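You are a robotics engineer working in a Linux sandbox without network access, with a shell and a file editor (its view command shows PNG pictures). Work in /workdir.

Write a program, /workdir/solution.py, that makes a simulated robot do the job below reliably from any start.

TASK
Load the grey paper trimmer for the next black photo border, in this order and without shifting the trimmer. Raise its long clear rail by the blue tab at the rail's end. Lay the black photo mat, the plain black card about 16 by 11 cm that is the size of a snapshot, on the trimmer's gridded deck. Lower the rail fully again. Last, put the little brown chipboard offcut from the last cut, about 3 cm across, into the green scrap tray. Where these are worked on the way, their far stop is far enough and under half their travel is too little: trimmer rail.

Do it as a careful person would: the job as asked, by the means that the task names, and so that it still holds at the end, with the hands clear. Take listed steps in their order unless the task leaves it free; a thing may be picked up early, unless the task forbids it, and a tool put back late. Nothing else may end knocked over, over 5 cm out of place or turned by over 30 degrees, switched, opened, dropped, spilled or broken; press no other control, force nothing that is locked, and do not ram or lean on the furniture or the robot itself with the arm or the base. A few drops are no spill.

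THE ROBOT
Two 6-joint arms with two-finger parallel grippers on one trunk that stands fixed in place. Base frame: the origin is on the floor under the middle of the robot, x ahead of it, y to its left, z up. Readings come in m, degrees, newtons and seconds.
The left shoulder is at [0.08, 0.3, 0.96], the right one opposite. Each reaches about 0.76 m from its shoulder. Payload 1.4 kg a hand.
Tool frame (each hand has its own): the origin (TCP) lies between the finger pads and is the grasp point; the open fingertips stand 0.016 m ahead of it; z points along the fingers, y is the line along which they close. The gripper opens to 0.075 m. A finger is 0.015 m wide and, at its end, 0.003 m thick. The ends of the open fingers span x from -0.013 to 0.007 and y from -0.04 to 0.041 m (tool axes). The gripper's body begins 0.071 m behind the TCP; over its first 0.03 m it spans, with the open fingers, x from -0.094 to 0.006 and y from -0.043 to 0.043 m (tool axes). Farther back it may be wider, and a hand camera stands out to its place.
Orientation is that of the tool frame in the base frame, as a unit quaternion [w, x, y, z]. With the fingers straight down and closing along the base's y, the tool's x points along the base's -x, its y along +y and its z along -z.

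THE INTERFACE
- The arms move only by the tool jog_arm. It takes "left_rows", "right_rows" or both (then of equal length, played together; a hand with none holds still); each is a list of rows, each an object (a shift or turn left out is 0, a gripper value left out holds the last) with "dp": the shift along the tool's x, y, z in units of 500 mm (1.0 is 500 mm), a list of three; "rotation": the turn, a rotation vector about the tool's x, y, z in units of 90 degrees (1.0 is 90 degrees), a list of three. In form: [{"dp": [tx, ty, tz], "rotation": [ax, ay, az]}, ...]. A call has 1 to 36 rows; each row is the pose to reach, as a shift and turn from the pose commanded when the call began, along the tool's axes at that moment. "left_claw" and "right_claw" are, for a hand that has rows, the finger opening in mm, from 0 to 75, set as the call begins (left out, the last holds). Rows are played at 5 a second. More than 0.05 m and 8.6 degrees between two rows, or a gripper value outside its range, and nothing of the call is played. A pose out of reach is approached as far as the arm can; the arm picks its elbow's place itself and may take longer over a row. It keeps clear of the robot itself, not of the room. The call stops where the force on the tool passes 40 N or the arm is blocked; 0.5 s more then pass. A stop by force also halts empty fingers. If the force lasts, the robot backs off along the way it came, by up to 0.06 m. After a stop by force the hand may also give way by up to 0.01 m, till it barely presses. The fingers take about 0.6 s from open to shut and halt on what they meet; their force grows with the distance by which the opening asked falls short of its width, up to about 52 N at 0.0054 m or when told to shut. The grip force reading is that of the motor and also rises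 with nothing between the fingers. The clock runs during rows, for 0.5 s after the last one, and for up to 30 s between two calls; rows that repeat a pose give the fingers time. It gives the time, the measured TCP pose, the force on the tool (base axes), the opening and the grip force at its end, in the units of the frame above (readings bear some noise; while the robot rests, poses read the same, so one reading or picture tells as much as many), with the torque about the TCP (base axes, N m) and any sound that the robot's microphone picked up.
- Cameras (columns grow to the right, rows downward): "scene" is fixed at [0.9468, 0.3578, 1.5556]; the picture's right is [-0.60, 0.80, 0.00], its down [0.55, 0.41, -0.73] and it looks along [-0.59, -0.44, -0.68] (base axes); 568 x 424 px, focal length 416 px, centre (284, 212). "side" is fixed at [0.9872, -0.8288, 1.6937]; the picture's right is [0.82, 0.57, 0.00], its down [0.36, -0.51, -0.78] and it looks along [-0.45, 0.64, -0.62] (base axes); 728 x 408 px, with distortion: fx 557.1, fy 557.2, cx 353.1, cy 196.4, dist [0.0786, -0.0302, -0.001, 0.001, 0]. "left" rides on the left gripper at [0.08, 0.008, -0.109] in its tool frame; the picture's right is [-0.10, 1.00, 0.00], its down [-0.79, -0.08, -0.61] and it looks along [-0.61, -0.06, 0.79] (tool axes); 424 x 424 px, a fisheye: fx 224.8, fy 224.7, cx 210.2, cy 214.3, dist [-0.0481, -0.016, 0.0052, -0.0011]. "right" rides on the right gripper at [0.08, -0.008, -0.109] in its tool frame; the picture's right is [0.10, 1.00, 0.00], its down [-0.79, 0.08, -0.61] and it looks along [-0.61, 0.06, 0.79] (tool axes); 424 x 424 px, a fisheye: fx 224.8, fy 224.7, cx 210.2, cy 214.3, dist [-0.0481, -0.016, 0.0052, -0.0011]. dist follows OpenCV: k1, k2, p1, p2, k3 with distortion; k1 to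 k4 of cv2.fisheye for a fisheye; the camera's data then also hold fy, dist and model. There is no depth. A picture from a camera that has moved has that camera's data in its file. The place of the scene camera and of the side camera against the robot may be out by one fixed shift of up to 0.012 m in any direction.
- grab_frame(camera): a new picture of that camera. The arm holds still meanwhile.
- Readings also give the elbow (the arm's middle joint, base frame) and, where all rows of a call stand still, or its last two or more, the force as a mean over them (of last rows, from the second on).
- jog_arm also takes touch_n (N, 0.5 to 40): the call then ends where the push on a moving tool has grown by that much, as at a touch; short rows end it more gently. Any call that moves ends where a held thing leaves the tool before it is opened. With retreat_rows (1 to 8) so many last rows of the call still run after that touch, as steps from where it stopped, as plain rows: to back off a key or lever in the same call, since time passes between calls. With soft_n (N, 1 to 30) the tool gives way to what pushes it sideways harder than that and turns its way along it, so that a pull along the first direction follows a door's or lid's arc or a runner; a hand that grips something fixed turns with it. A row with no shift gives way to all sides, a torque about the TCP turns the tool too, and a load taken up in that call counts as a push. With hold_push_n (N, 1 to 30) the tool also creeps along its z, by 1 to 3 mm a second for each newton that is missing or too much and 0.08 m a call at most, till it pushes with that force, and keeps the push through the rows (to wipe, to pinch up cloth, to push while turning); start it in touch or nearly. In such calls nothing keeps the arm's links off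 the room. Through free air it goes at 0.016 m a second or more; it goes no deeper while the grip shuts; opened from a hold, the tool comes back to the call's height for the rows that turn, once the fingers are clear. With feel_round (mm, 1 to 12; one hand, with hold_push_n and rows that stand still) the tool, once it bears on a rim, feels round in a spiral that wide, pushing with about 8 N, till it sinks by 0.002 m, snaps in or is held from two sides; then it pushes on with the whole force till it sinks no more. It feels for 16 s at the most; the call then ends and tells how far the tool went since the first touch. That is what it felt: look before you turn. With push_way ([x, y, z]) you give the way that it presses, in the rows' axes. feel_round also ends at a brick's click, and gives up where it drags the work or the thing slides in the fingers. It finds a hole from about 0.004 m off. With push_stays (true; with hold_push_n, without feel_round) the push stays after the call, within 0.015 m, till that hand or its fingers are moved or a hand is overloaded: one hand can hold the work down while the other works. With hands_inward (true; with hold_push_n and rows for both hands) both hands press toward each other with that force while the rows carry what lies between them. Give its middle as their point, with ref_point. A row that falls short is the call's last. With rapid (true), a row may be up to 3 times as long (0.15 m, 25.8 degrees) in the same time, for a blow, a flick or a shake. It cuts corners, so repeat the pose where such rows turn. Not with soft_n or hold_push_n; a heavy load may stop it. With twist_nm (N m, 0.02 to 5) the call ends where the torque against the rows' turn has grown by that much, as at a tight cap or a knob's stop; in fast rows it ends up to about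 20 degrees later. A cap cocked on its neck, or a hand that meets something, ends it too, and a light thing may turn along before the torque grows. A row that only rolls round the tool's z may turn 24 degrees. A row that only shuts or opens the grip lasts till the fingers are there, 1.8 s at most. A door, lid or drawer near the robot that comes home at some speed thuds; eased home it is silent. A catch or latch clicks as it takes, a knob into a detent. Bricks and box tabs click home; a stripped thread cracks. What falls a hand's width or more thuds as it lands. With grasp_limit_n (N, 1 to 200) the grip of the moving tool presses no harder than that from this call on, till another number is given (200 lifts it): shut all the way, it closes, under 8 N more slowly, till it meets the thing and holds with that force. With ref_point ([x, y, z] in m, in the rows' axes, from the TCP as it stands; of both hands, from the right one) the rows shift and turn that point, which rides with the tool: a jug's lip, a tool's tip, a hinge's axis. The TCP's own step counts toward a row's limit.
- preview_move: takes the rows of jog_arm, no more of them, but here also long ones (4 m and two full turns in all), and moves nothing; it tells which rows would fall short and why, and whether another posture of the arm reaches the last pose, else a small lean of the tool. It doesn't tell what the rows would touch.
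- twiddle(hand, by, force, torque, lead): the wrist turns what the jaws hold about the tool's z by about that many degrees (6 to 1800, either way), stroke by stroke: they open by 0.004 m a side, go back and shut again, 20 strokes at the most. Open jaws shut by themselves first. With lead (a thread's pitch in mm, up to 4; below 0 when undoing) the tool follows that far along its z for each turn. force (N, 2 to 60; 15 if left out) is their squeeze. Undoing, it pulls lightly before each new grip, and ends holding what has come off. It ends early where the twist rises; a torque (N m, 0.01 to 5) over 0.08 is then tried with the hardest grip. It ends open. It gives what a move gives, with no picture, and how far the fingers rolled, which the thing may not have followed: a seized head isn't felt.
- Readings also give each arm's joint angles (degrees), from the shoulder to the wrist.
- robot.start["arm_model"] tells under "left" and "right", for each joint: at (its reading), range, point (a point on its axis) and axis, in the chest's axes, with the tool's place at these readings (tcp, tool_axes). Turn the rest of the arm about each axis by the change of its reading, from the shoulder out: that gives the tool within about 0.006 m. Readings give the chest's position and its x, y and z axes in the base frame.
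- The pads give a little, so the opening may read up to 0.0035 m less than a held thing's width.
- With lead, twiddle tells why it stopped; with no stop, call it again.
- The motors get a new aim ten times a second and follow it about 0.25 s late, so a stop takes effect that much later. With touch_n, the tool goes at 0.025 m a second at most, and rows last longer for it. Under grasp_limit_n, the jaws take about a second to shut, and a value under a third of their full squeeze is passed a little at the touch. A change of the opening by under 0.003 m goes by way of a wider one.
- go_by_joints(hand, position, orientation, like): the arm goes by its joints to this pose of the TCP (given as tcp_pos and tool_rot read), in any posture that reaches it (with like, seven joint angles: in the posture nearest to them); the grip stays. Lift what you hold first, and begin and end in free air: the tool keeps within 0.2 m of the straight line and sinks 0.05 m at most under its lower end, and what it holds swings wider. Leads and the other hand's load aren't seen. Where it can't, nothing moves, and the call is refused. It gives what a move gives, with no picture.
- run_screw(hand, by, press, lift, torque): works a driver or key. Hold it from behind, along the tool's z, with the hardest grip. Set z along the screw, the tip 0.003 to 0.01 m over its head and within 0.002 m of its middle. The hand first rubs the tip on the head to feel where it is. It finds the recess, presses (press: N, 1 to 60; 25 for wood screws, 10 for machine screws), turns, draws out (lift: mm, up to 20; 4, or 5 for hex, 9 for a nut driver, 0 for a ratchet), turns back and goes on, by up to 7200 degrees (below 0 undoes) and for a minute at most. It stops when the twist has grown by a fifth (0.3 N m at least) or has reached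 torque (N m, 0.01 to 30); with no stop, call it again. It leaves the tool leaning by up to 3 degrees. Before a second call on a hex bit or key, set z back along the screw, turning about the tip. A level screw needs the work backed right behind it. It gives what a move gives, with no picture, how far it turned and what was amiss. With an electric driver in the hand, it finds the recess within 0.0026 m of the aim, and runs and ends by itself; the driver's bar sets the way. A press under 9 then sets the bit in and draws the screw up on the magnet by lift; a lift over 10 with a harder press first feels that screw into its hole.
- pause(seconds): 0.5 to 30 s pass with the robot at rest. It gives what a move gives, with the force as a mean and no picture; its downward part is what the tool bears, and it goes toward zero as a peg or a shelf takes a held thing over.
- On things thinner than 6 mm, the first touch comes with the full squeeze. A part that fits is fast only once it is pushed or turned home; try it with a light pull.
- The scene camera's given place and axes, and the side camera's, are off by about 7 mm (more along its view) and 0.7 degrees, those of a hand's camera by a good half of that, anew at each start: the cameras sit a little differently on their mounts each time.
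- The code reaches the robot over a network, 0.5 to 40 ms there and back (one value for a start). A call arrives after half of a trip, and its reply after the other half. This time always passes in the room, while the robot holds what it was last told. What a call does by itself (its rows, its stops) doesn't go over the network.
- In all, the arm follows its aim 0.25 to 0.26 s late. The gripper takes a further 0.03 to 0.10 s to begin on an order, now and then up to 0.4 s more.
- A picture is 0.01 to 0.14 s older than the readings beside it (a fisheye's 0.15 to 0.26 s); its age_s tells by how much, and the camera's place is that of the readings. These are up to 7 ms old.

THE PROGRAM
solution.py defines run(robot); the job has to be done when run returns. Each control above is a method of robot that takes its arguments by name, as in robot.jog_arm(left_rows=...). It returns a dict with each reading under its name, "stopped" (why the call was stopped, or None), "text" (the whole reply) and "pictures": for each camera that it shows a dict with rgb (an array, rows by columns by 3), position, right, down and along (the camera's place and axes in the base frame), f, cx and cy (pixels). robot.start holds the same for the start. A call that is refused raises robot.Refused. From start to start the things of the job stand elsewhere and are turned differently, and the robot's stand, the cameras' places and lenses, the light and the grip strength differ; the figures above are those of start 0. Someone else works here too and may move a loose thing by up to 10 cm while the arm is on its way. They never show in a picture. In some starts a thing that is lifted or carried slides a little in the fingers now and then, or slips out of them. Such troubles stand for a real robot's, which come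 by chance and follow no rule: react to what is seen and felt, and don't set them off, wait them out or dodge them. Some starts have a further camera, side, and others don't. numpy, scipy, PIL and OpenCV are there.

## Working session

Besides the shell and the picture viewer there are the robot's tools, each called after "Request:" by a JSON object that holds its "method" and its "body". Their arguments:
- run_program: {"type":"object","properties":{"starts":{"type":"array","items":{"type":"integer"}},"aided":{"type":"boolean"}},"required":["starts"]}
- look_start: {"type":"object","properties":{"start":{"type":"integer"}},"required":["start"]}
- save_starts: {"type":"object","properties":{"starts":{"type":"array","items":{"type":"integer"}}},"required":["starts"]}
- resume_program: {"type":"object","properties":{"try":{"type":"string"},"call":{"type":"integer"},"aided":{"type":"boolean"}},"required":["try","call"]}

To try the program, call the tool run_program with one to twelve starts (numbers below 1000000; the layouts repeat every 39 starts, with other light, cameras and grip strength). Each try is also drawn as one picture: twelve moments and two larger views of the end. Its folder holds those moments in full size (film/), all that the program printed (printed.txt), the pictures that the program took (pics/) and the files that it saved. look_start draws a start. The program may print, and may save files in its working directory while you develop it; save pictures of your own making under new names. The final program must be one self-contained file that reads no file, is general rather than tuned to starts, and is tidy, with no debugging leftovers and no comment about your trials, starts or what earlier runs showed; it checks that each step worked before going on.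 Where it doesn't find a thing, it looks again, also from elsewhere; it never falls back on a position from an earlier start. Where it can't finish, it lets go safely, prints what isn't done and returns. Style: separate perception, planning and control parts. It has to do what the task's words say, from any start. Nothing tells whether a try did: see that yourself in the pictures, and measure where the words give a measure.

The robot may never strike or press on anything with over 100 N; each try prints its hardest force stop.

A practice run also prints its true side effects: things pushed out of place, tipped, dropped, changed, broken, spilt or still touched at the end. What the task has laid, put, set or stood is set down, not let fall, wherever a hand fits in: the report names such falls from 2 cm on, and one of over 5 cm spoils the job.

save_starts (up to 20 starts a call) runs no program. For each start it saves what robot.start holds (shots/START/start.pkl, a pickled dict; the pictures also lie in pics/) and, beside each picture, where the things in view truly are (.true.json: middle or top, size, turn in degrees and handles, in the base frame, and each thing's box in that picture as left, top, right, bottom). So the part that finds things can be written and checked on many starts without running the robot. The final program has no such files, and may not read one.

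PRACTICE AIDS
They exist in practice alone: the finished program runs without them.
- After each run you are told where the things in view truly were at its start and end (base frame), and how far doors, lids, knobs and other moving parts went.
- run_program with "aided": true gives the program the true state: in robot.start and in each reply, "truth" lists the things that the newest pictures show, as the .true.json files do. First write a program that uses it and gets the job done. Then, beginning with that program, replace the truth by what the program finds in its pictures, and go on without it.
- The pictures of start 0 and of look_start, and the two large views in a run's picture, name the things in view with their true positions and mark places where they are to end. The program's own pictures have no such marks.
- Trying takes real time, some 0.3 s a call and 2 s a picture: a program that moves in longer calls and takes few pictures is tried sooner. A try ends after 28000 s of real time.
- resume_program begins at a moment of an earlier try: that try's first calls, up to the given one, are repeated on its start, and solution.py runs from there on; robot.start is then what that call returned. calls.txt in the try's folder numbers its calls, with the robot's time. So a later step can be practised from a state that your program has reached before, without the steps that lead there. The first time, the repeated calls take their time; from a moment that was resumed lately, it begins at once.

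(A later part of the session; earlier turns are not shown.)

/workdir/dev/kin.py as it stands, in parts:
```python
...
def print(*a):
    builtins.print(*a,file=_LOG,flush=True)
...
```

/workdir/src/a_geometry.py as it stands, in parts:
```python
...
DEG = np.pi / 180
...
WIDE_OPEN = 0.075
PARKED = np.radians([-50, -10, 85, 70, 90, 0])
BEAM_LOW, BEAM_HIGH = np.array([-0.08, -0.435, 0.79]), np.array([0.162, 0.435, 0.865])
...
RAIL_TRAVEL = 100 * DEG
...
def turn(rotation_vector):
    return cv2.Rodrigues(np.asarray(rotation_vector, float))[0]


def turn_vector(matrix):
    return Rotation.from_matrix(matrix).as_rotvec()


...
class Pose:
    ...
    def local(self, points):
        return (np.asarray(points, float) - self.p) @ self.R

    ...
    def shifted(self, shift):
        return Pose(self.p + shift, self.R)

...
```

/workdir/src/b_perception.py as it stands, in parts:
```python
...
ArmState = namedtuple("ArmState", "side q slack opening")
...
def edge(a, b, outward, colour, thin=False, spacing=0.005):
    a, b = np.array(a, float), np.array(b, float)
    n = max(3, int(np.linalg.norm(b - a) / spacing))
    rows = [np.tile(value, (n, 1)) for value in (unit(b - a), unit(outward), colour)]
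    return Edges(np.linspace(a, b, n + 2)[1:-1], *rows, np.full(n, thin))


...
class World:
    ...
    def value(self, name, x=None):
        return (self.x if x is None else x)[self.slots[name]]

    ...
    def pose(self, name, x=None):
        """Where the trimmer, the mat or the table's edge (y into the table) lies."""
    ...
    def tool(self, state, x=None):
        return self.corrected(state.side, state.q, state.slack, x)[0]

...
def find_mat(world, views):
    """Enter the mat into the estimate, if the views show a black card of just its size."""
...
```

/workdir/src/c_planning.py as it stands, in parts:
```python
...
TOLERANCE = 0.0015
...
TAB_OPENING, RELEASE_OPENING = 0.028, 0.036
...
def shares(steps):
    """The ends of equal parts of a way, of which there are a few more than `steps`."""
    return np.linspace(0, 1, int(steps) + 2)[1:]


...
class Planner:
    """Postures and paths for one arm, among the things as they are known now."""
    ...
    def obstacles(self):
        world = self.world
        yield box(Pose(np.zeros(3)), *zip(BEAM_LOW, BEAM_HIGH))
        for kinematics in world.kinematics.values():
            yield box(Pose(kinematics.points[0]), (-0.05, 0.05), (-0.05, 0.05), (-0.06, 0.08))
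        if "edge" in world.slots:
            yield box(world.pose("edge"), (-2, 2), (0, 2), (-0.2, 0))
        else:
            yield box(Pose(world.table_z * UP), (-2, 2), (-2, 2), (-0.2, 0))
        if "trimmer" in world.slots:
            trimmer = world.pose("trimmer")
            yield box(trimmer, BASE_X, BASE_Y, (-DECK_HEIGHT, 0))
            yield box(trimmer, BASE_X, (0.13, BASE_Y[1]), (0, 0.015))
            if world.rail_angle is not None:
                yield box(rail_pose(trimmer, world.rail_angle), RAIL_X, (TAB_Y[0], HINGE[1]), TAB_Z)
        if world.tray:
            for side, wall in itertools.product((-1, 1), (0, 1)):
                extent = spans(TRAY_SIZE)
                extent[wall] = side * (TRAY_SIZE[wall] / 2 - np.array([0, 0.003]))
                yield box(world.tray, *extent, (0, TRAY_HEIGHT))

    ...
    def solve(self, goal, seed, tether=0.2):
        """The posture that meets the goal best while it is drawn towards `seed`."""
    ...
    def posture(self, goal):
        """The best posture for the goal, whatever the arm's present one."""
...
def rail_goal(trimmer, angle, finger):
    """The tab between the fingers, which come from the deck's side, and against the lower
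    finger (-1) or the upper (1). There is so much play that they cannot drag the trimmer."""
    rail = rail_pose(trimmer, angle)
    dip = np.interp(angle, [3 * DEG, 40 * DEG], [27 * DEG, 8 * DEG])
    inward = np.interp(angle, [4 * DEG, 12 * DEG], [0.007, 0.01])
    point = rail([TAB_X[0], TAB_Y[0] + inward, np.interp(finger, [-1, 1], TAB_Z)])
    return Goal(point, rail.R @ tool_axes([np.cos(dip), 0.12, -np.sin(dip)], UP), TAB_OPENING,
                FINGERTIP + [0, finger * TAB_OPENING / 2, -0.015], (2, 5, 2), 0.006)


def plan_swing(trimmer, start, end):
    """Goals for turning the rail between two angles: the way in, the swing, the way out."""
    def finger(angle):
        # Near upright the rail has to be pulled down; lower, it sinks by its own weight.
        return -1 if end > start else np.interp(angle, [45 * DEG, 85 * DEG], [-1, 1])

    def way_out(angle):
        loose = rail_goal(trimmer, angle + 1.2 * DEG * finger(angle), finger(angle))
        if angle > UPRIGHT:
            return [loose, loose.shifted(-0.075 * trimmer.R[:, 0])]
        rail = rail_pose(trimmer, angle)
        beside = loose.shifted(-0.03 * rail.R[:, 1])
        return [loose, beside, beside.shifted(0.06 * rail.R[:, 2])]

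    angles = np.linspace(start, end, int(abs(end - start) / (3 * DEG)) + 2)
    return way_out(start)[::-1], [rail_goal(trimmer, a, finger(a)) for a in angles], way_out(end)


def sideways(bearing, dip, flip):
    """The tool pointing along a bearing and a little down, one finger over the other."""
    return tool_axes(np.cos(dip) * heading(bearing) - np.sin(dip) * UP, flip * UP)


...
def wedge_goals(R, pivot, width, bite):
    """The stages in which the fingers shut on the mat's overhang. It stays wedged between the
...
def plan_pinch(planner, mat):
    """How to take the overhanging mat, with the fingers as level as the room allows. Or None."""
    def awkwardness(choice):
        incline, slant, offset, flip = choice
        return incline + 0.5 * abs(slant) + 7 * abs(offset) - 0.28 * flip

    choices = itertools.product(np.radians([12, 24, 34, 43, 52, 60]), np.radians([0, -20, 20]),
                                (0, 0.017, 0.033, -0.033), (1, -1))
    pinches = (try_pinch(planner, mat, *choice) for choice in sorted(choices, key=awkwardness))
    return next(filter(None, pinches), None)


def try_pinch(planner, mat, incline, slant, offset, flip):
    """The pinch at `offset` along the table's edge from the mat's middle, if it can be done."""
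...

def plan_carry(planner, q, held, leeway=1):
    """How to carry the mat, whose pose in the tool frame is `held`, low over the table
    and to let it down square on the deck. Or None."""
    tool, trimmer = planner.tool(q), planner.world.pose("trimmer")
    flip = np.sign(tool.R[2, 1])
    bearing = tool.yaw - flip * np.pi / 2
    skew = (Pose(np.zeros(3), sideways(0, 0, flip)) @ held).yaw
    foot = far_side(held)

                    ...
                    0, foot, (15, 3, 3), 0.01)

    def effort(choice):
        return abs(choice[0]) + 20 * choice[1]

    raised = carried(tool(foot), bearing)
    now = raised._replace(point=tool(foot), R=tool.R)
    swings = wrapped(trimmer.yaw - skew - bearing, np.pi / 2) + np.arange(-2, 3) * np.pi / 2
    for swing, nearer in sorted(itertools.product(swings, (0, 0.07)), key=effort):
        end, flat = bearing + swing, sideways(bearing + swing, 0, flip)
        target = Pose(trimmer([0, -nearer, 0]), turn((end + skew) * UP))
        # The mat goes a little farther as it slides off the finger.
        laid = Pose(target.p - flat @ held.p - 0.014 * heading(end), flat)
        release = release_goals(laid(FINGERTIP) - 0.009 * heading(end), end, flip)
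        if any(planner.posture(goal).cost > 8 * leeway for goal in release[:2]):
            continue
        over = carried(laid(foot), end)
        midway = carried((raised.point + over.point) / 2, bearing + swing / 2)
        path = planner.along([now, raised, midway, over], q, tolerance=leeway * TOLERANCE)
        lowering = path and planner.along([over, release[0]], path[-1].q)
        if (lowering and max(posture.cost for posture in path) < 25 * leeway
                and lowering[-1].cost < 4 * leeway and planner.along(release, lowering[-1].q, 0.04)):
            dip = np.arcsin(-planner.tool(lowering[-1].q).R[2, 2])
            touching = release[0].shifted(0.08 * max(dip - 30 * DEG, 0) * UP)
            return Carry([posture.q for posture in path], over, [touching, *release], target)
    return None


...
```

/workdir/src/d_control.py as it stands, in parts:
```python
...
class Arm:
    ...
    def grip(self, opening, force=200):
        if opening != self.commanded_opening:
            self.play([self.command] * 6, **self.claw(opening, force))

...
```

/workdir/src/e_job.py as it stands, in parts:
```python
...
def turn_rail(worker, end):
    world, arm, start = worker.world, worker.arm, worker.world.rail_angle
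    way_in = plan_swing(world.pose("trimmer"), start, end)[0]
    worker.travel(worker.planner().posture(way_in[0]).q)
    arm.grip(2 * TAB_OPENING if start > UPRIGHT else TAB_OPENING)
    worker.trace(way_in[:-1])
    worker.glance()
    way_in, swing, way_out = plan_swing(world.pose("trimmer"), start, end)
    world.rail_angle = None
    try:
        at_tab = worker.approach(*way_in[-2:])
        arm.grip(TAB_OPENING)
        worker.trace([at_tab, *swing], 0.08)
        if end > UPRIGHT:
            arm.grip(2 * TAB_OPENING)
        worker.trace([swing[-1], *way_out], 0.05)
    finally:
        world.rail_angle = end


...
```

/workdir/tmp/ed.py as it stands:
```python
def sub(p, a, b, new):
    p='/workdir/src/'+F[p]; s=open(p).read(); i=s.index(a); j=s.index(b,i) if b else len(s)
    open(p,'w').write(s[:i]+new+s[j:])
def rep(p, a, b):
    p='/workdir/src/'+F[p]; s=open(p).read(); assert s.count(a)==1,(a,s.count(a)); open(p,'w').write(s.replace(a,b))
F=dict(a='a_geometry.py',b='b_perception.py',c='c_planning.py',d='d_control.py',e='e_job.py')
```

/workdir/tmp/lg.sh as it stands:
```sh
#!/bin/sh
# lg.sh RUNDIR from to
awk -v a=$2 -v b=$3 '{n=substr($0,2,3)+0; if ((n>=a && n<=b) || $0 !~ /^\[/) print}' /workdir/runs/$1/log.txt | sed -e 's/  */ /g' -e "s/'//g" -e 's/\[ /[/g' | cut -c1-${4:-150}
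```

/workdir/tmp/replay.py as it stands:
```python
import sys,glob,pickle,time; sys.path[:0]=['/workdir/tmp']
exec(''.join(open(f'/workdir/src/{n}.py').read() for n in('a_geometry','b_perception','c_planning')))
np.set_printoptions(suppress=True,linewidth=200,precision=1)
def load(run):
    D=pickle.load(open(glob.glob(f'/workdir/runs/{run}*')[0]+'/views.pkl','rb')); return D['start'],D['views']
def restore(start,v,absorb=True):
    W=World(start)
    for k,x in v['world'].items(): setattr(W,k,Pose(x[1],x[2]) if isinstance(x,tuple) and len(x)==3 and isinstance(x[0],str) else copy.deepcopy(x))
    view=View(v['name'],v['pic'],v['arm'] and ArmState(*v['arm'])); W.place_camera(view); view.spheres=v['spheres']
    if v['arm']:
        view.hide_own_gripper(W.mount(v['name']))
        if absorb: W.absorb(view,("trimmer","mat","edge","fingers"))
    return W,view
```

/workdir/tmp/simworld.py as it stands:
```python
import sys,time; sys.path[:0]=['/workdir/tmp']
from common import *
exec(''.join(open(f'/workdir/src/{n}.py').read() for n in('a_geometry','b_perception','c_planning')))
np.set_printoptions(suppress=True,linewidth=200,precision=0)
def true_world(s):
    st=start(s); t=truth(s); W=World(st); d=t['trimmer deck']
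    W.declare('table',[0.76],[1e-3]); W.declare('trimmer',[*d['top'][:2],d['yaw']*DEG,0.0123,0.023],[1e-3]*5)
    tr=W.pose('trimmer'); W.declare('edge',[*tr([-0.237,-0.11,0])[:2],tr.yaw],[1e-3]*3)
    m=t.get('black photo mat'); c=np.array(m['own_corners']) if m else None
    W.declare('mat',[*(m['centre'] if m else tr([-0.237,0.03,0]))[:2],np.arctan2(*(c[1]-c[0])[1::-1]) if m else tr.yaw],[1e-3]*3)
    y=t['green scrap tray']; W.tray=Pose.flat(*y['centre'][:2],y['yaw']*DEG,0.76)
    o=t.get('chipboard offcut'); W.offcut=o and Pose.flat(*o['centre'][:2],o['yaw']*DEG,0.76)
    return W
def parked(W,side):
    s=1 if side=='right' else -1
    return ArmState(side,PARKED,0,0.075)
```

```bash
cd /workdir/tmp && ./lg.sh 018_start8 25 38 | grep -v "absorb"; ./lg.sh 018_start8 81 88 | grep -v absorb; grep "SETBACK\|STOP\|plan_[ps]" ../runs/018_start15/log.txt | sed -e 's/  */ /g' | cut -c1-200
```

```text
[25 57] turn_rail>travel l tip [65.4 -216.8 66.7] miss [-1.3 0.5 -1.9] F [-4.7, 6.9, 3.0] w 75.1 0.1 
[26 59] turn_rail>grip l tip [66.2 -216. 65.9] miss [-0.5 1.1 -2.6] F [-2.8, 3.7, 1.7] w 28.1 0.0 
[27 61] turn_rail>trace l tip [67.5 -217.1 9.4] miss [0.8 -0.7 0.9] F [-2.9, 3.2, 3.4] w 28.1 0.0 
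[29 63] turn_rail>approach>trace l tip [65.5 -199.7 5.6] miss [-1.4 -1.3 -3.7] F [1.9, -4.2, -3.2] w 28.1 0.1 
[30 65] turn_rail>approach>trace l tip [67.8 -184.7 8.5] miss [-0.2 -0.6 -3.8] F [3.2, -4.6, -2.9] w 28.1 0.1 
[31 75] turn_rail>trace l tip [61. 157. 388.] miss [12.7 -93.9 9.1] F [-8.8, 1.3, -0.7] w 28.1 0.0 
[32 78] turn_rail>trace l tip [53. 248.5 381.5] miss [1.6 -3.7 1.6] F [-1.8, -0.1, 0.6] w 28.1 0.2 
[33 80] turn_rail>grip l tip [54. 248.6 378.9] miss [2.3 -3.2 -1. ] F [-3.7, 1.8, 1.6] w 56.2 0.1 
[34 83] turn_rail>trace l tip [-12.1 238.2 373. ] miss [0.4 -0.3 -10.1] F [4.1, -0.8, -0.9] w 56.2 0.2 
[35 90] locate_rail>look_at>travel l tip [-81.2 -64.5 101.8] miss [-3.3 -1.4 -5.5] F [-5.9, 4.3, -0.3] w 56.2 0.0 
[36 92] locate_rail>look_at>grip l tip [-81.1 -65. 102. ] miss [-3.2 -1.5 -5.3] F [-2.3, 2.7, 0.0] w 75.1 0.1 
[37 92] TRUE trimmer rail {now: 100.0}
[37 92] TRUE trimmer deck {top: [0.6, 0.007, 0.771], yaw: -44.0}
[38 98] locate_rail>travel l tip [-32.9 230.6 381.5] miss [0.1 0.4 -1.6] F [4.4, 0.1, -0.2] w 75.1 0.1 
[81 205] measure_rail => 1.756 0.3s
[82 207] turn_rail>travel l tip [-14.9 232.4 386.4] miss [-0.6 -0.8 2.4] F [-5.3, 0.1, 0.0] w 74.5 0.0 
[83 208] turn_rail>grip l tip [-14.6 233. 388.2] miss [-0.3 -0.1 4.2] F [-0.5, -0.6, 1.9] w 55.6 0.1 
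[84 210] turn_rail>trace l tip [-13.7 232.2 380.6] miss [-0.3 0.5 -3.8] F [-2.7, -0.4, -0.2] w 55.6 0.1 
[86 213] turn_rail>approach>trace l tip [31.7 233.8 392.4] miss [-0.5 -2.1 5.8] F [-1.2, 0.7, 1.2] w 55.6 0.0 
[86 213] SETBACK a move is out of reach
[88 218] back_off l tip [-2.4 223.7 373. ] miss [1. -0.3 -3.9] F [6.9, -0.4, -0.5] w 55.6 0.1 
[ 43 101] plan_slide_on_deck => None 0.0s
[ 43 101] plan_pinch => None 0.0s
[ 43 101] plan_pinch => None 18.8s
[ 43 101] plan_pinch => None 8.3s
[ 43 101] plan_pinch => None 8.0s
[ 43 101] plan_pinch => None 10.4s
[ 43 101] plan_slide_to_edge => None 45.6s
[ 43 101] SETBACK the mat cannot be slid to the edge
[ 50 142] plan_slide_on_deck => None 0.0s
[ 50 142] plan_pinch => None 0.0s
[ 50 142] plan_pinch => None 18.7s
[ 50 142] plan_pinch => None 8.2s
[ 50 142] plan_pinch => None 7.9s
[ 50 142] plan_pinch => None 8.9s
[ 50 142] plan_slide_to_edge => None 43.8s
[ 50 142] SETBACK the mat cannot be slid to the edge
[ 57 183] plan_slide_on_deck => None 0.0s
[ 57 183] plan_pinch => None 0.0s
[ 57 183] plan_pinch => None 15.9s
[ 57 183] plan_pinch => None 13.8s
[ 57 183] plan_pinch => None 9.0s
[ 57 183] plan_pinch => None 9.5s
[ 57 183] plan_slide_to_edge => None 48.2s
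[ 57 183] SETBACK the mat cannot be slid to the edge
[ 64 224] plan_slide_on_deck => None 0.0s
[ 64 224] plan_pinch => None 0.0s
[ 64 224] plan_pinch => ([ 0.8 0.8 2. 1.5 2. -1.9], (G22, G22, G22), (G22, G22, G22, G22), P[-424.7 -442.8] -0) 13.0s
[ 64 224] plan_slide_to_edge => (0.002, [-0.9 0.1 2.4 0.7 1.6 0. ], (G90, G90), P[-210. -91.4] 0) 14.1s
[ 74 264] plan_slide_on_deck => None 0.0s
[ 74 264] plan_pinch => None 17.5s
[ 74 264] plan_pinch => ([ 0.8 0.8 2. 1.5 2. -1.9], (G22, G22, G22), (G22, G22, G22, G22), P[-424.5 -441.5] -0) 19.0s
[ 74 264] plan_slide_to_edge => (0.000, [-0. -0.1 2.6 0.7 1.6 -0.7], (G88, G88), P[-210. -91.4] 0) 19.7s
[ 84 315] plan_slide_on_deck => None 0.0s
[ 84 315] plan_pinch => None 22.2s
[ 84 315] plan_pinch => ([ 0.8 0.8 2. 1.5 2. -1.9], (G22, G22, G22), (G22, G22, G22, G22), P[-424.3 -440.2] -0) 13.6s
[ 84 315] plan_slide_to_edge => (0.000, [-0. -0.1 2.6 0.7 1.6 -0.6], (G88, G88), P[-210. -91.6] 0) 14.1s
[ 94 367] plan_slide_on_deck => None 0.0s
[ 94 367] plan_pinch => None 19.2s
[ 94 367] plan_pinch => ([ 0.8 0.8 2. 1.5 2. -1.9], (G22, G22, G22), (G22, G22, G22, G22), P[-424.3 -439.6] -0) 16.6s
[ 94 367] plan_slide_to_edge => (0.000, [-0. -0.1 2.6 0.7 1.7 -0.6], (G88, G88), P[-210. -91.7] -0) 17.2s
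[104 418] plan_slide_on_deck => None 0.0s
[104 418] plan_pinch => ([ 0.8 0.8 2. 1.5 2. -1.9], (G22, G22, G22), (G22, G22, G22, G22), P[-424. -439.3] -0) 15.2s
[160 577] plan_pick => (1.080, [-1.8 0.2 2.2 0.7 1.6 0.8], G90) 1.0s
```

```bash
cd /workdir/tmp && cat > t12.py <<'E'
from replay import *
from multiprocessing import Pool
st,vs=load('018_start15'); v=[v for v in vs if v['n']==74][0]
def one(shrink):
    BEAM_HIGH[0]=0.162-shrink; BEAM_HIGH[2]=0.865-shrink
    W,V=restore(st,v); find_mat(W,[V]); P=Planner(W,'left',ArmState('right',PARKED,0,0.075)); edge=W.pose('edge'); mat=W.pose('mat'); T=W.pose('trimmer')
    o=f"{shrink} {T.p*1e3} {T.local(mat.p)*1e3}:"; middle=edge.local(mat.p)[0]; far=0.073
    for choice in itertools.product((12, 18,24,29, 34, 43, 52, 60), (0, 10, 20,30), (0,0.017, 0.033, 0.05,-0.017,-0.033), (1, -1)):
        (incline, slant), (offset, flip) = np.radians(choice[:2]), choice[2:]; free=0.037
        if (flip>0)!=(choice[0]>40): continue
        bite = min(0.03, (free - 0.007) / np.cos(incline) ** 2, free + 0.003)
        flat = sideways(edge.yaw + np.pi / 2 + slant, 0, flip); R = turn(-incline * edge.R[:, 0]) @ flat
        stages = wedge_goals(R, edge([middle + offset, far, 0]), far + free, bite)
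        around = stages[0]._replace(opening=stages[0].opening + 0.03); before = around.shifted(-(bite * np.cos(incline) + 0.012) * R[:, 2])
        p=P.posture(before); c=[]
        for g in (before,around,stages[0],stages[-1]):
            p=P.solve(g,p.q); c.append(round(p.cost) if p.feasible else 999)
            if c[-1]>25: break
        if max(c)<=25: o+=f" {choice}{c}"
    return o.replace(", ",",")+"\n"
with Pool(2) as p: print("".join(p.map(one,[0,0.005],1)))
E
OMP_NUM_THREADS=1 python t12.py
```

```text
0 [413.4 426.  774.3] [-209.8  -85.1  -10.4]: (12,10,0.05,-1)[3,2,2,2] (12,20,0.033,-1)[24,2,2,2] (18,10,0.05,-1)[0,2,2,2] (18,20,0.033,-1)[2,2,2,2] (18,20,0.05,-1)[9,0,0,0] (24,10,0.05,-1)[0,2,2,2] (24,20,0.033,-1)[0,2,2,2] (24,20,0.05,-1)[0,0,0,0] (24,30,0.017,-1)[3,25,22,0] (24,30,0.033,-1)[10,9,9,0] (24,30,0.05,-1)[22,9,9,0] (29,10,0.05,-1)[0,7,6,8] (29,20,0.033,-1)[0,4,4,6] (29,20,0.05,-1)[1,4,4,6] (29,30,0.017,-1)[0,14,12,3] (29,30,0.033,-1)[2,7,7,5] (29,30,0.05,-1)[10,9,9,7] (34,30,0.017,-1)[12,23,21,24] (60,0,0.05,1)[0,17,15,0] (60,10,0,1)[0,3,3,0] (60,10,0.017,1)[0,3,3,0] (60,10,0.033,1)[0,11,2,0] (60,10,0.05,1)[0,25,11,0] (60,10,-0.017,1)[0,3,3,12] (60,20,-0.017,1)[0,22,21,0]
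0.005 [413.4 426.1 774.3] [-209.8  -85.1  -10.4]: (12,10,0.05,-1)[3,0,0,0] (12,20,0.033,-1)[24,0,0,0] (18,10,0.05,-1)[0,0,0,0] (18,20,0.033,-1)[2,0,0,0] (18,20,0.05,-1)[9,0,0,0] (24,10,0.05,-1)[0,0,0,0] (24,20,0.033,-1)[0,0,0,0] (24,20,0.05,-1)[0,0,0,0] (24,30,0.017,-1)[3,12,11,0] (24,30,0.033,-1)[10,9,9,0] (24,30,0.05,-1)[22,9,9,0] (29,10,0.05,-1)[0,4,4,6] (29,20,0.033,-1)[0,2,2,3] (29,20,0.05,-1)[1,4,4,6] (29,30,0.017,-1)[0,6,5,3] (29,30,0.033,-1)[2,7,7,5] (29,30,0.05,-1)[10,9,9,7] (34,20,0.033,-1)[9,17,17,23] (34,30,0.017,-1)[12,18,18,23] (52,10,0,1)[0,21,21,0] (52,10,0.017,1)[0,23,21,0] (52,10,-0.017,1)[0,17,16,8] (52,20,-0.033,1)[0,4,7,0] (60,0,0.017,1)[0,14,14,1] (60,0,0.033,1)[0,14,14,0] (60,0,0.05,1)[0,5,4,0] (60,10,0,1)[0,0,0,0] (60,10,0.017,1)[0,0,0,0] (60,10,0.033,1)[0,10,2,0] (60,10,0.05,1)[0,25,11,0] (60,10,-0.017,1)[0,0,0,12] (60,20,-0.017,1)[0,22,21,0] (60,20,-0.033,1)[0,1,1,0]
```

```bash
cd /workdir/tmp && cat > t12.py <<'E'
from replay import *
st,vs=load('018_start15'); v=[v for v in vs if v['n']==74][0]
W,V=restore(st,v); find_mat(W,[V]); P=Planner(W,'left',ArmState('right',PARKED,0,0.075)); edge=W.pose('edge'); mat=W.pose('mat'); T=W.pose('trimmer')
_al=Planner.along; _po=Planner.posture
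def d(g): z=T.R.T@g.R[:,2]; return round(np.degrees(np.arctan2(z[1],z[0]))),round(T.local(g.point)[1]*1e3)
def al(self,goals,seed=None,step=0.02,tolerance=TOLERANCE):
    r=_al(self,goals,seed,step,tolerance); print('   along',len(goals),d(goals[-1]), r and [round(x.cost) for x in r]); return r
def po(self,g):
    r=_po(self,g); print('  post',d(g),round(r.cost),np.degrees(r.q).round()); return r
Planner.along=al; Planner.posture=po
print(try_pinch(P,mat,24*DEG,20*DEG,0.033,-1) is not None)
E
OMP_NUM_THREADS=1 python t12.py; ./lg.sh 018_start15 105 126 | grep -v absorb
```

```text
  post (112, -145) 0 [  42.   58.  108.   82.  116. -111.]
   along 2 (112, -144) [0, 0, 0, 0]
  post (113, -49) 23 [  13.   64.   76.   85.  139. -115.]
  post (113, -119) 17 [  22.   63.   75.   85.  134. -115.]
  post (22, -33) 1 [-26.  28. 169. -70.  88.  86.]
  post (19, -33) 0 [-24.  17. 134.  13.  91.  86.]
   along 4 (22, 26) [0, 0, 0, 1, 1, 1, 1, 1, 2, 1, 1, 1, 3, 4, 9, 32, 75, 128, 174, 226, 281]
   along 2 (22, -33) None
  post (-157, 33) 574 [ 15.  91.  53.  85. 168.  -8.]
  post (22, -103) 3 [ -5.  17. 169. -51. 105. 100.]
  post (19, -103) 0 [-10.  13. 139.  12.  96.  99.]
   along 4 (22, -44) [0, 0, 0, 1, 1, 1, 1, 1, 1, 1, 1, 2, 4, 6, 8, 21, 45, 76, 114, 153]
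   along 2 (22, -103) [153, 236, 258, 289, 322, 356, 351, 431]
  post (-157, -37) 464 [ 16.  87.  46.  85. 150. -20.]
  post (-68, 50) 1 [-46.  65.  65.  81.  40. -39.]
  post (-69, 50) 0 [-32.  45.  86.  55.  74. -12.]
   along 4 (-68, -62) [0, 0, 0, 1, 4, 11, 22, 35, 51, 71, 96, 125, 156, 190, 233, 279, 326, 375, 425, 473, 535, 557, 579, 597, 609, 644, 14, 10, 9, 9, 9, 9, 9, 30]
   along 2 (-68, 50) [12, 32, 28, 27, 27, 27, 27, 28]
  post (-68, 50) 1 [-46.  65.  65.  81.  40. -39.]
  post (-69, 50) 0 [-32.  45.  86.  55.  74. -12.]
   along 4 (-68, -62) [0, 0, 0, 1, 1, 4, 6, 9, 11, 13, 15, 16, 17, 18, 18, 18, 18, 18, 17, 16, 13, 10, 9, 9]
   along 2 (-68, 50) [8, 29, 28, 27, 27, 27, 27, 28]
  post (-68, -20) 13 [-43.  55.  93.  59.  26. -36.]
  post (-68, -20) 13 [-43.  55.  93.  59.  26. -36.]
False
[105 436] pinch_mat>grip l tip [-207.8 -68.7 101.2] miss [-0.2 0.2 -0.9] F [-0.9, -1.3, 0.4] w 42.9 0.1 
[106 444] pinch_mat>travel l tip [-165.3 -151.8 59.2] miss [-1. 0.2 -0.1] F [-1.4, 1.1, 1.3] w 42.9 0.1 
[107 445] pinch_mat>travel l tip [-165.3 -151.8 59.2] miss [-1. 0.2 -0.1] F [-1.8, 1.2, 1.1] w 42.9 0.1 
[109 448] pinch_mat>trace l tip [-164.1 -152.8 10.5] miss [0.7 -0.7 -0.7] F [-1.3, 1.1, 2.8] w 42.9 0.2 
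[111 450] pinch_mat>approach>trace l tip [-174.2 -131. 1.7] miss [-1.2 0.7 -0.7] F [0.1, -1.3, -0.6] w 42.9 0.1 
[112 452] pinch_mat>approach>trace l tip [-179.2 -117.4 -4. ] miss [-2. 1.2 -0.9] F [-1.3, -0.9, 1.1] w 42.9 0.0 
[113 455] pinch_mat>grip l tip [-179.2 -116.2 -3.2] miss [-1.9 2.3 -0.1] F [-1.6, 0.9, 3.2] w 13.3 1.2 
[114 456] pinch_mat>trace l tip [-178. -116.3 3.1] miss [-0.7 1.3 0.9] F [1.0, -1.4, -3.3] w 8.1 0.4 
[115 457] pinch_mat>trace l tip [-178.8 -114.4 9.2] miss [-1.3 1.9 1.2] F [-0.4, -1.3, 0.2] w 5.6 0.2 
[116 459] pinch_mat>trace l tip [-177.9 -113.2 19. ] miss [-0.7 0.6 -0.1] F [0.0, -2.0, -2.4] w 1.5 32.4 
[117 460] plan_carry => (([0.6 1. 2. 1.4 2.1 -2. ])..24, G13, (G30, G30, G72, G72, G72), P[0. -70.] -180) 15.5s
[118 484] carry_mat l tip [-58.6 -53.4 135.3] miss [-41.9 -2.4 46.2] F [-6.3, -1.9, -1.5] w 1.5 32.3 
[119 488] carry_mat l tip [-18.2 -44.8 91.2] miss [-2.1 0.7 -2. ] F [3.6, 4.0, -1.4] w 1.5 32.3 
[120 491] carry_mat>approach>trace l tip [-26. -38.9 67. ] miss [-0.8 -0.9 -1.1] F [-1.4, -0.8, 2.0] w 1.5 32.3 
[121 493] carry_mat>approach>trace l tip [-28.1 -31.3 48.1] miss [-1.1 -0.7 -1.2] F [0.4, -0.2, 1.3] w 1.5 32.1 
[122 495] carry_mat>grip l tip [-28.1 -31.5 47.7] miss [-1.1 -0.8 -1.6] F [-0.5, 0.0, 0.8] w 35.5 0.1 
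[123 500] carry_mat>trace l tip [-30.9 -24.3 73.3] miss [-0.1 -1.8 -2.2] F [-0.2, 0.2, -1.6] w 35.5 0.0 
[124 502] locate_mat>look_at>travel l tip [-31.1 -71.9 111. ] miss [-0.4 -1. -0.1] F [3.7, 1.7, 0.4] w 35.5 0.0 
[125 504] locate_mat>look_at>grip l tip [-31.1 -71.9 111.3] miss [-0.4 -1. 0.2] F [3.3, 0.5, 0.6] w 74.4 0.1 
[126 504] TRUE black photo mat {centre: [0.417, 0.354, 0.772], top_z: 0.774, yaw: -177, cz: [11, 11, 8, 8]}
[126 504] find_mat => True 0.7s
```

```bash
cd /workdir/tmp && cat > t13.py <<'E'
from replay import *
st,vs=load('018_start8')
for n,a,b in((28,0,RAIL_TRAVEL),(85,RAIL_TRAVEL,0)):
    v=[v for v in vs if v['n']==n][0]
    W,V=restore(st,v); W.rail_angle=None; P=Planner(W,'left',ArmState('right',PARKED,0,0.075)); T=W.pose('trimmer'); print(T.p*1e3,W.value(('left','base'))*1e3,np.degrees(W.value(('left','offsets'))))
    wi,sw,wo=plan_swing(T,a,b); q=V.arm.q
    for g in wi+sw[::4]+sw[-1:]+wo:
        p=P.solve(g,q); q=p.q; R=P.tool(q).R; print(np.degrees(q).round(),round(p.cost,1),round(p.miss*1e3,1),np.degrees(turn_vector(g.R.T@R)).round())
E
OMP_NUM_THREADS=1 python t13.py
```

```text
[592.3   7.5 782. ] [-9.   3.2  8.4 -2.  -7.4  5.4] [-0.2 -0.4  0.1 -0.9 -2.4  0.7]
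[ 58.  59.  82. -22. 111. -83.] 0.0 0.0 [-0.  0.  0.]
[ 58.  68.  79. -29. 111. -83.] 0.0 0.0 [ 0. -0. -0.]
[ 55.  67.  81. -30. 108. -85.] 0.0 0.0 [ 0.  0. -0.]
[ 55.  66.  82. -29. 107. -84.] 0.0 0.0 [-0.  0.  0.]
[ 52.  53.  89. -28. 100. -75.] 0.0 0.0 [-0.  0.  0.]
[ 48.  44.  91. -26.  94. -66.] 0.0 0.0 [-0.  0.  0.]
[ 43.  37.  90. -24.  89. -56.] 0.0 0.0 [-0.  0.  0.]
[ 36.  34.  82. -14.  82. -46.] 0.0 0.0 [-0. -0.  0.]
[ 28.  38.  65.  -1.  71. -36.] 0.0 0.0 [-0. -0.  0.]
[ 19.  47.  44.   6.  61. -24.] 0.0 0.0 [-1. -3.  0.]
[ 12.  56.  41. -18.  57.  -2.] 1.2 0.0 [ -7. -17.   1.]
[ 10.  66.  32. -29.  74.  13.] 6.2 0.0 [-22. -30.   1.]
[ 12.  71.  26. -30.  97.  12.] 16.6 0.6 [-40. -38.   4.]
[ 11.  70.  26. -29.  88.  18.] 11.7 0.1 [-32. -36.  -1.]
[ -1.  59.  40. -27.  51.  21.] 1.8 0.0 [ -9. -21.   1.]
[590.7   5.  782.4] [-11.8   3.2   8.4   1.   -9.4   5.5] [-0.2 -0.4 -0.2 -1.  -2.5  0.7]
[ -1.  58.  40. -26.  49.  23.] 1.4 0.0 [ -7. -20.   1.]
[ 12.  71.  26. -23.  77. -52.] 43.9 4.8 [-35. -11.  68.]
[ 13.  70.  26. -27.  80. -30.] 26.9 2.0 [-34. -20.  46.]
[ 11.  59.  39. -24.  59.   6.] 1.6 0.0 [ -8. -21.   2.]
[ 17.  49.  44.  -1.  58. -15.] 0.1 0.0 [-2. -7.  0.]
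[ 25.  41.  56.   4.  68. -30.] 0.0 0.0 [ 0. -0. -0.]
[ 33.  35.  74.  -8.  78. -41.] 0.0 0.0 [ 0.  0. -0.]
[ 40.  36.  86. -20.  87. -51.] 0.0 0.0 [ 0.  0. -0.]
[ 46.  41.  90. -25.  93. -61.] 0.0 0.0 [ 0. -0. -0.]
[ 50.  49.  89. -26.  98. -71.] 0.0 0.0 [ 0. -0. -0.]
[ 54.  60.  84. -26. 104. -79.] 0.0 0.0 [ 0. -0. -0.]
[ 55.  67.  80. -28. 108. -83.] 0.0 0.0 [ 0. -0. -0.]
[ 55.  68.  79. -29. 109. -84.] 0.0 0.0 [ 0. -0. -0.]
[ 58.  69.  77. -27. 112. -83.] 0.0 0.0 [-0. -0.  0.]
[ 58.  60.  79. -21. 112. -83.] 0.0 0.0 [-0.  0.  0.]
```

```bash
cd /workdir/tmp && cat > e5.py <<'E'
from ed import *
rep('c','[4 * DEG, 12 * DEG], [0.007, 0.01])','np.radians([4, 12, 70, 95]), [0.007, 0.01, 0.01, 0.015])')
rep('c','angle + 1.2 * DEG * finger(angle), finger','angle - 1.2 * DEG, finger')
rep('c','np.linspace(start, end, int(abs(end - start) / (3 * DEG)) + 2)','start + (end - start) * shares(abs(end - start) / (3 * DEG))')
rep('e','arm.grip(2 * TAB_OPENING if start','arm.grip(WIDE_OPEN if start')
rep('c','*zip(BEAM_LOW, BEAM_HIGH))','*zip(BEAM_LOW + 0.004, BEAM_HIGH - 0.004))')
rep('c','np.radians([0, -20, 20])','np.radians([0, 10, -20, 20])')
rep('c','- 0.28 * flip','- flip')
rep('c','held, leeway=1):','held):')
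rep('c','''        return abs(choice[0]) + 20 * choice[1]
''','''        swing, nearer, leeway = choice
        return abs(swing) + 20 * nearer + 2 * leeway
''')
rep('c','for swing, nearer in sorted(itertools.product(swings, (0, 0.07)), key=effort)','for swing, nearer, leeway in sorted(itertools.product(swings, (0, 0.07), (1, 3)), key=effort)')
rep('c',', q, tolerance=leeway * TOLERANCE)',', q)')
rep('c','< 25 * leeway','< 20 + 5 * leeway')
E
python e5.py; OMP_NUM_THREADS=1 python t13.py | awk 'NR>10 && NR<23'; OMP_NUM_THREADS=1 timeout 570 python t_all.py 6 15 21 0 8 10 1 2 11
```

```text
[ 17.  49.  44.   0.  58. -19.] 0.1 0.0 [-2. -7.  0.]
[ 11.  58.  39. -22.  59.   3.] 1.8 0.0 [-10. -20.   1.]
[ 10.  69.  29. -30.  80.  16.] 8.4 0.1 [-27. -32.   0.]
[ 11.  70.  26. -27.  92.  15.] 13.7 0.5 [-36. -35.   1.]
[ 10.  70.  26. -28.  86.  18.] 10.6 0.1 [-31. -35.  -1.]
[ -1.  59.  40. -26.  50.  20.] 1.7 0.0 [ -9. -21.   1.]
[590.7   5.  782.4] [-11.8   3.2   8.4   1.   -9.4   5.5] [-0.2 -0.4 -0.2 -1.  -2.5  0.7]
[ -0.  56.  42. -21.  46.  18.] 0.8 0.0 [ -4. -16.   1.]
[ 11.  70.  26. -27.  81.  12.] 8.5 0.1 [-27. -31.   5.]
[ 10.  68.  29. -30.  75.  15.] 6.0 0.1 [-21. -31.   2.]
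[ 12.  56.  41. -18.  56.   1.] 0.9 0.0 [ -5. -17.   1.]
[ 19.  47.  44.   5.  60. -20.] 0.0 0.0 [-1. -4.  0.]
6: slide2 inc34 pathTrue carry flip1 held[19.  1. 44.] maxinc24 maxc0 top51 low27 dir90 [(24, 49), (72, 69), (72, 63)] 7s rail74 rail82 open26 lean0 el140
15: slide2 inc60 pathTrue carry flip1 held[-8.  1. 48.] maxinc22 maxc0 top56 low28 dir100 [(22, 69), (72, 92), (72, 87)] 16s rail68 rail77 open26 lean0 el130
21: slide2 inc34 pathTrue carry flip1 held[19.  1. 44.] maxinc16 maxc0 top44 low28 dir90 [(16, 48), (72, 70), (72, 64)] 7s rail57 rail67 open26 lean0 el120
0: slide2 inc52 pathTrue carry flip1 held[ 2.  1. 47.] maxinc18 maxc0 top63 low26 dir-1 [(13, 112), (71, 43), (71, 45)] 17s rail30 rail32 open26 lean0 el54
8: slide2 inc24 pathTrue carry flip1 held[ 2.  1. 42.] maxinc21 maxc0 top48 low26 dir-1 [(13, 118), (72, 59), (72, 61)] 7s rail27 rail29 open26 lean19 el44
10: slide2 inc34 pathTrue carry flip1 held[19.  1. 44.] maxinc18 maxc0 top46 low26 dir-1 [(13, 132), (72, 84), (72, 85)] 13s rail38 rail40 open26 lean0 el86
1: slide2 inc43 pathTrue carry flip1 held[35.  1. 45.] maxinc20 maxc0 top51 low27 dir-1 [(14, 136), (72, 88), (72, 89)] 14s rail42 rail43 open26 lean0 el134
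2: slide2 inc43 pathTrue carry flip1 held[35.  1. 45.] maxinc20 maxc0 top62 low27 dir-1 [(13, 125), (72, 69), (72, 71)] 15s rail41 rail43 open26 lean0 el79
11: slide2 inc34 pathTrue carry flip1 held[19.  1. 44.] maxinc20 maxc0 top53 low25 dir-1 [(13, 123), (72, 67), (72, 68)] 13s rail36 rail39 open26 lean0 el91
```

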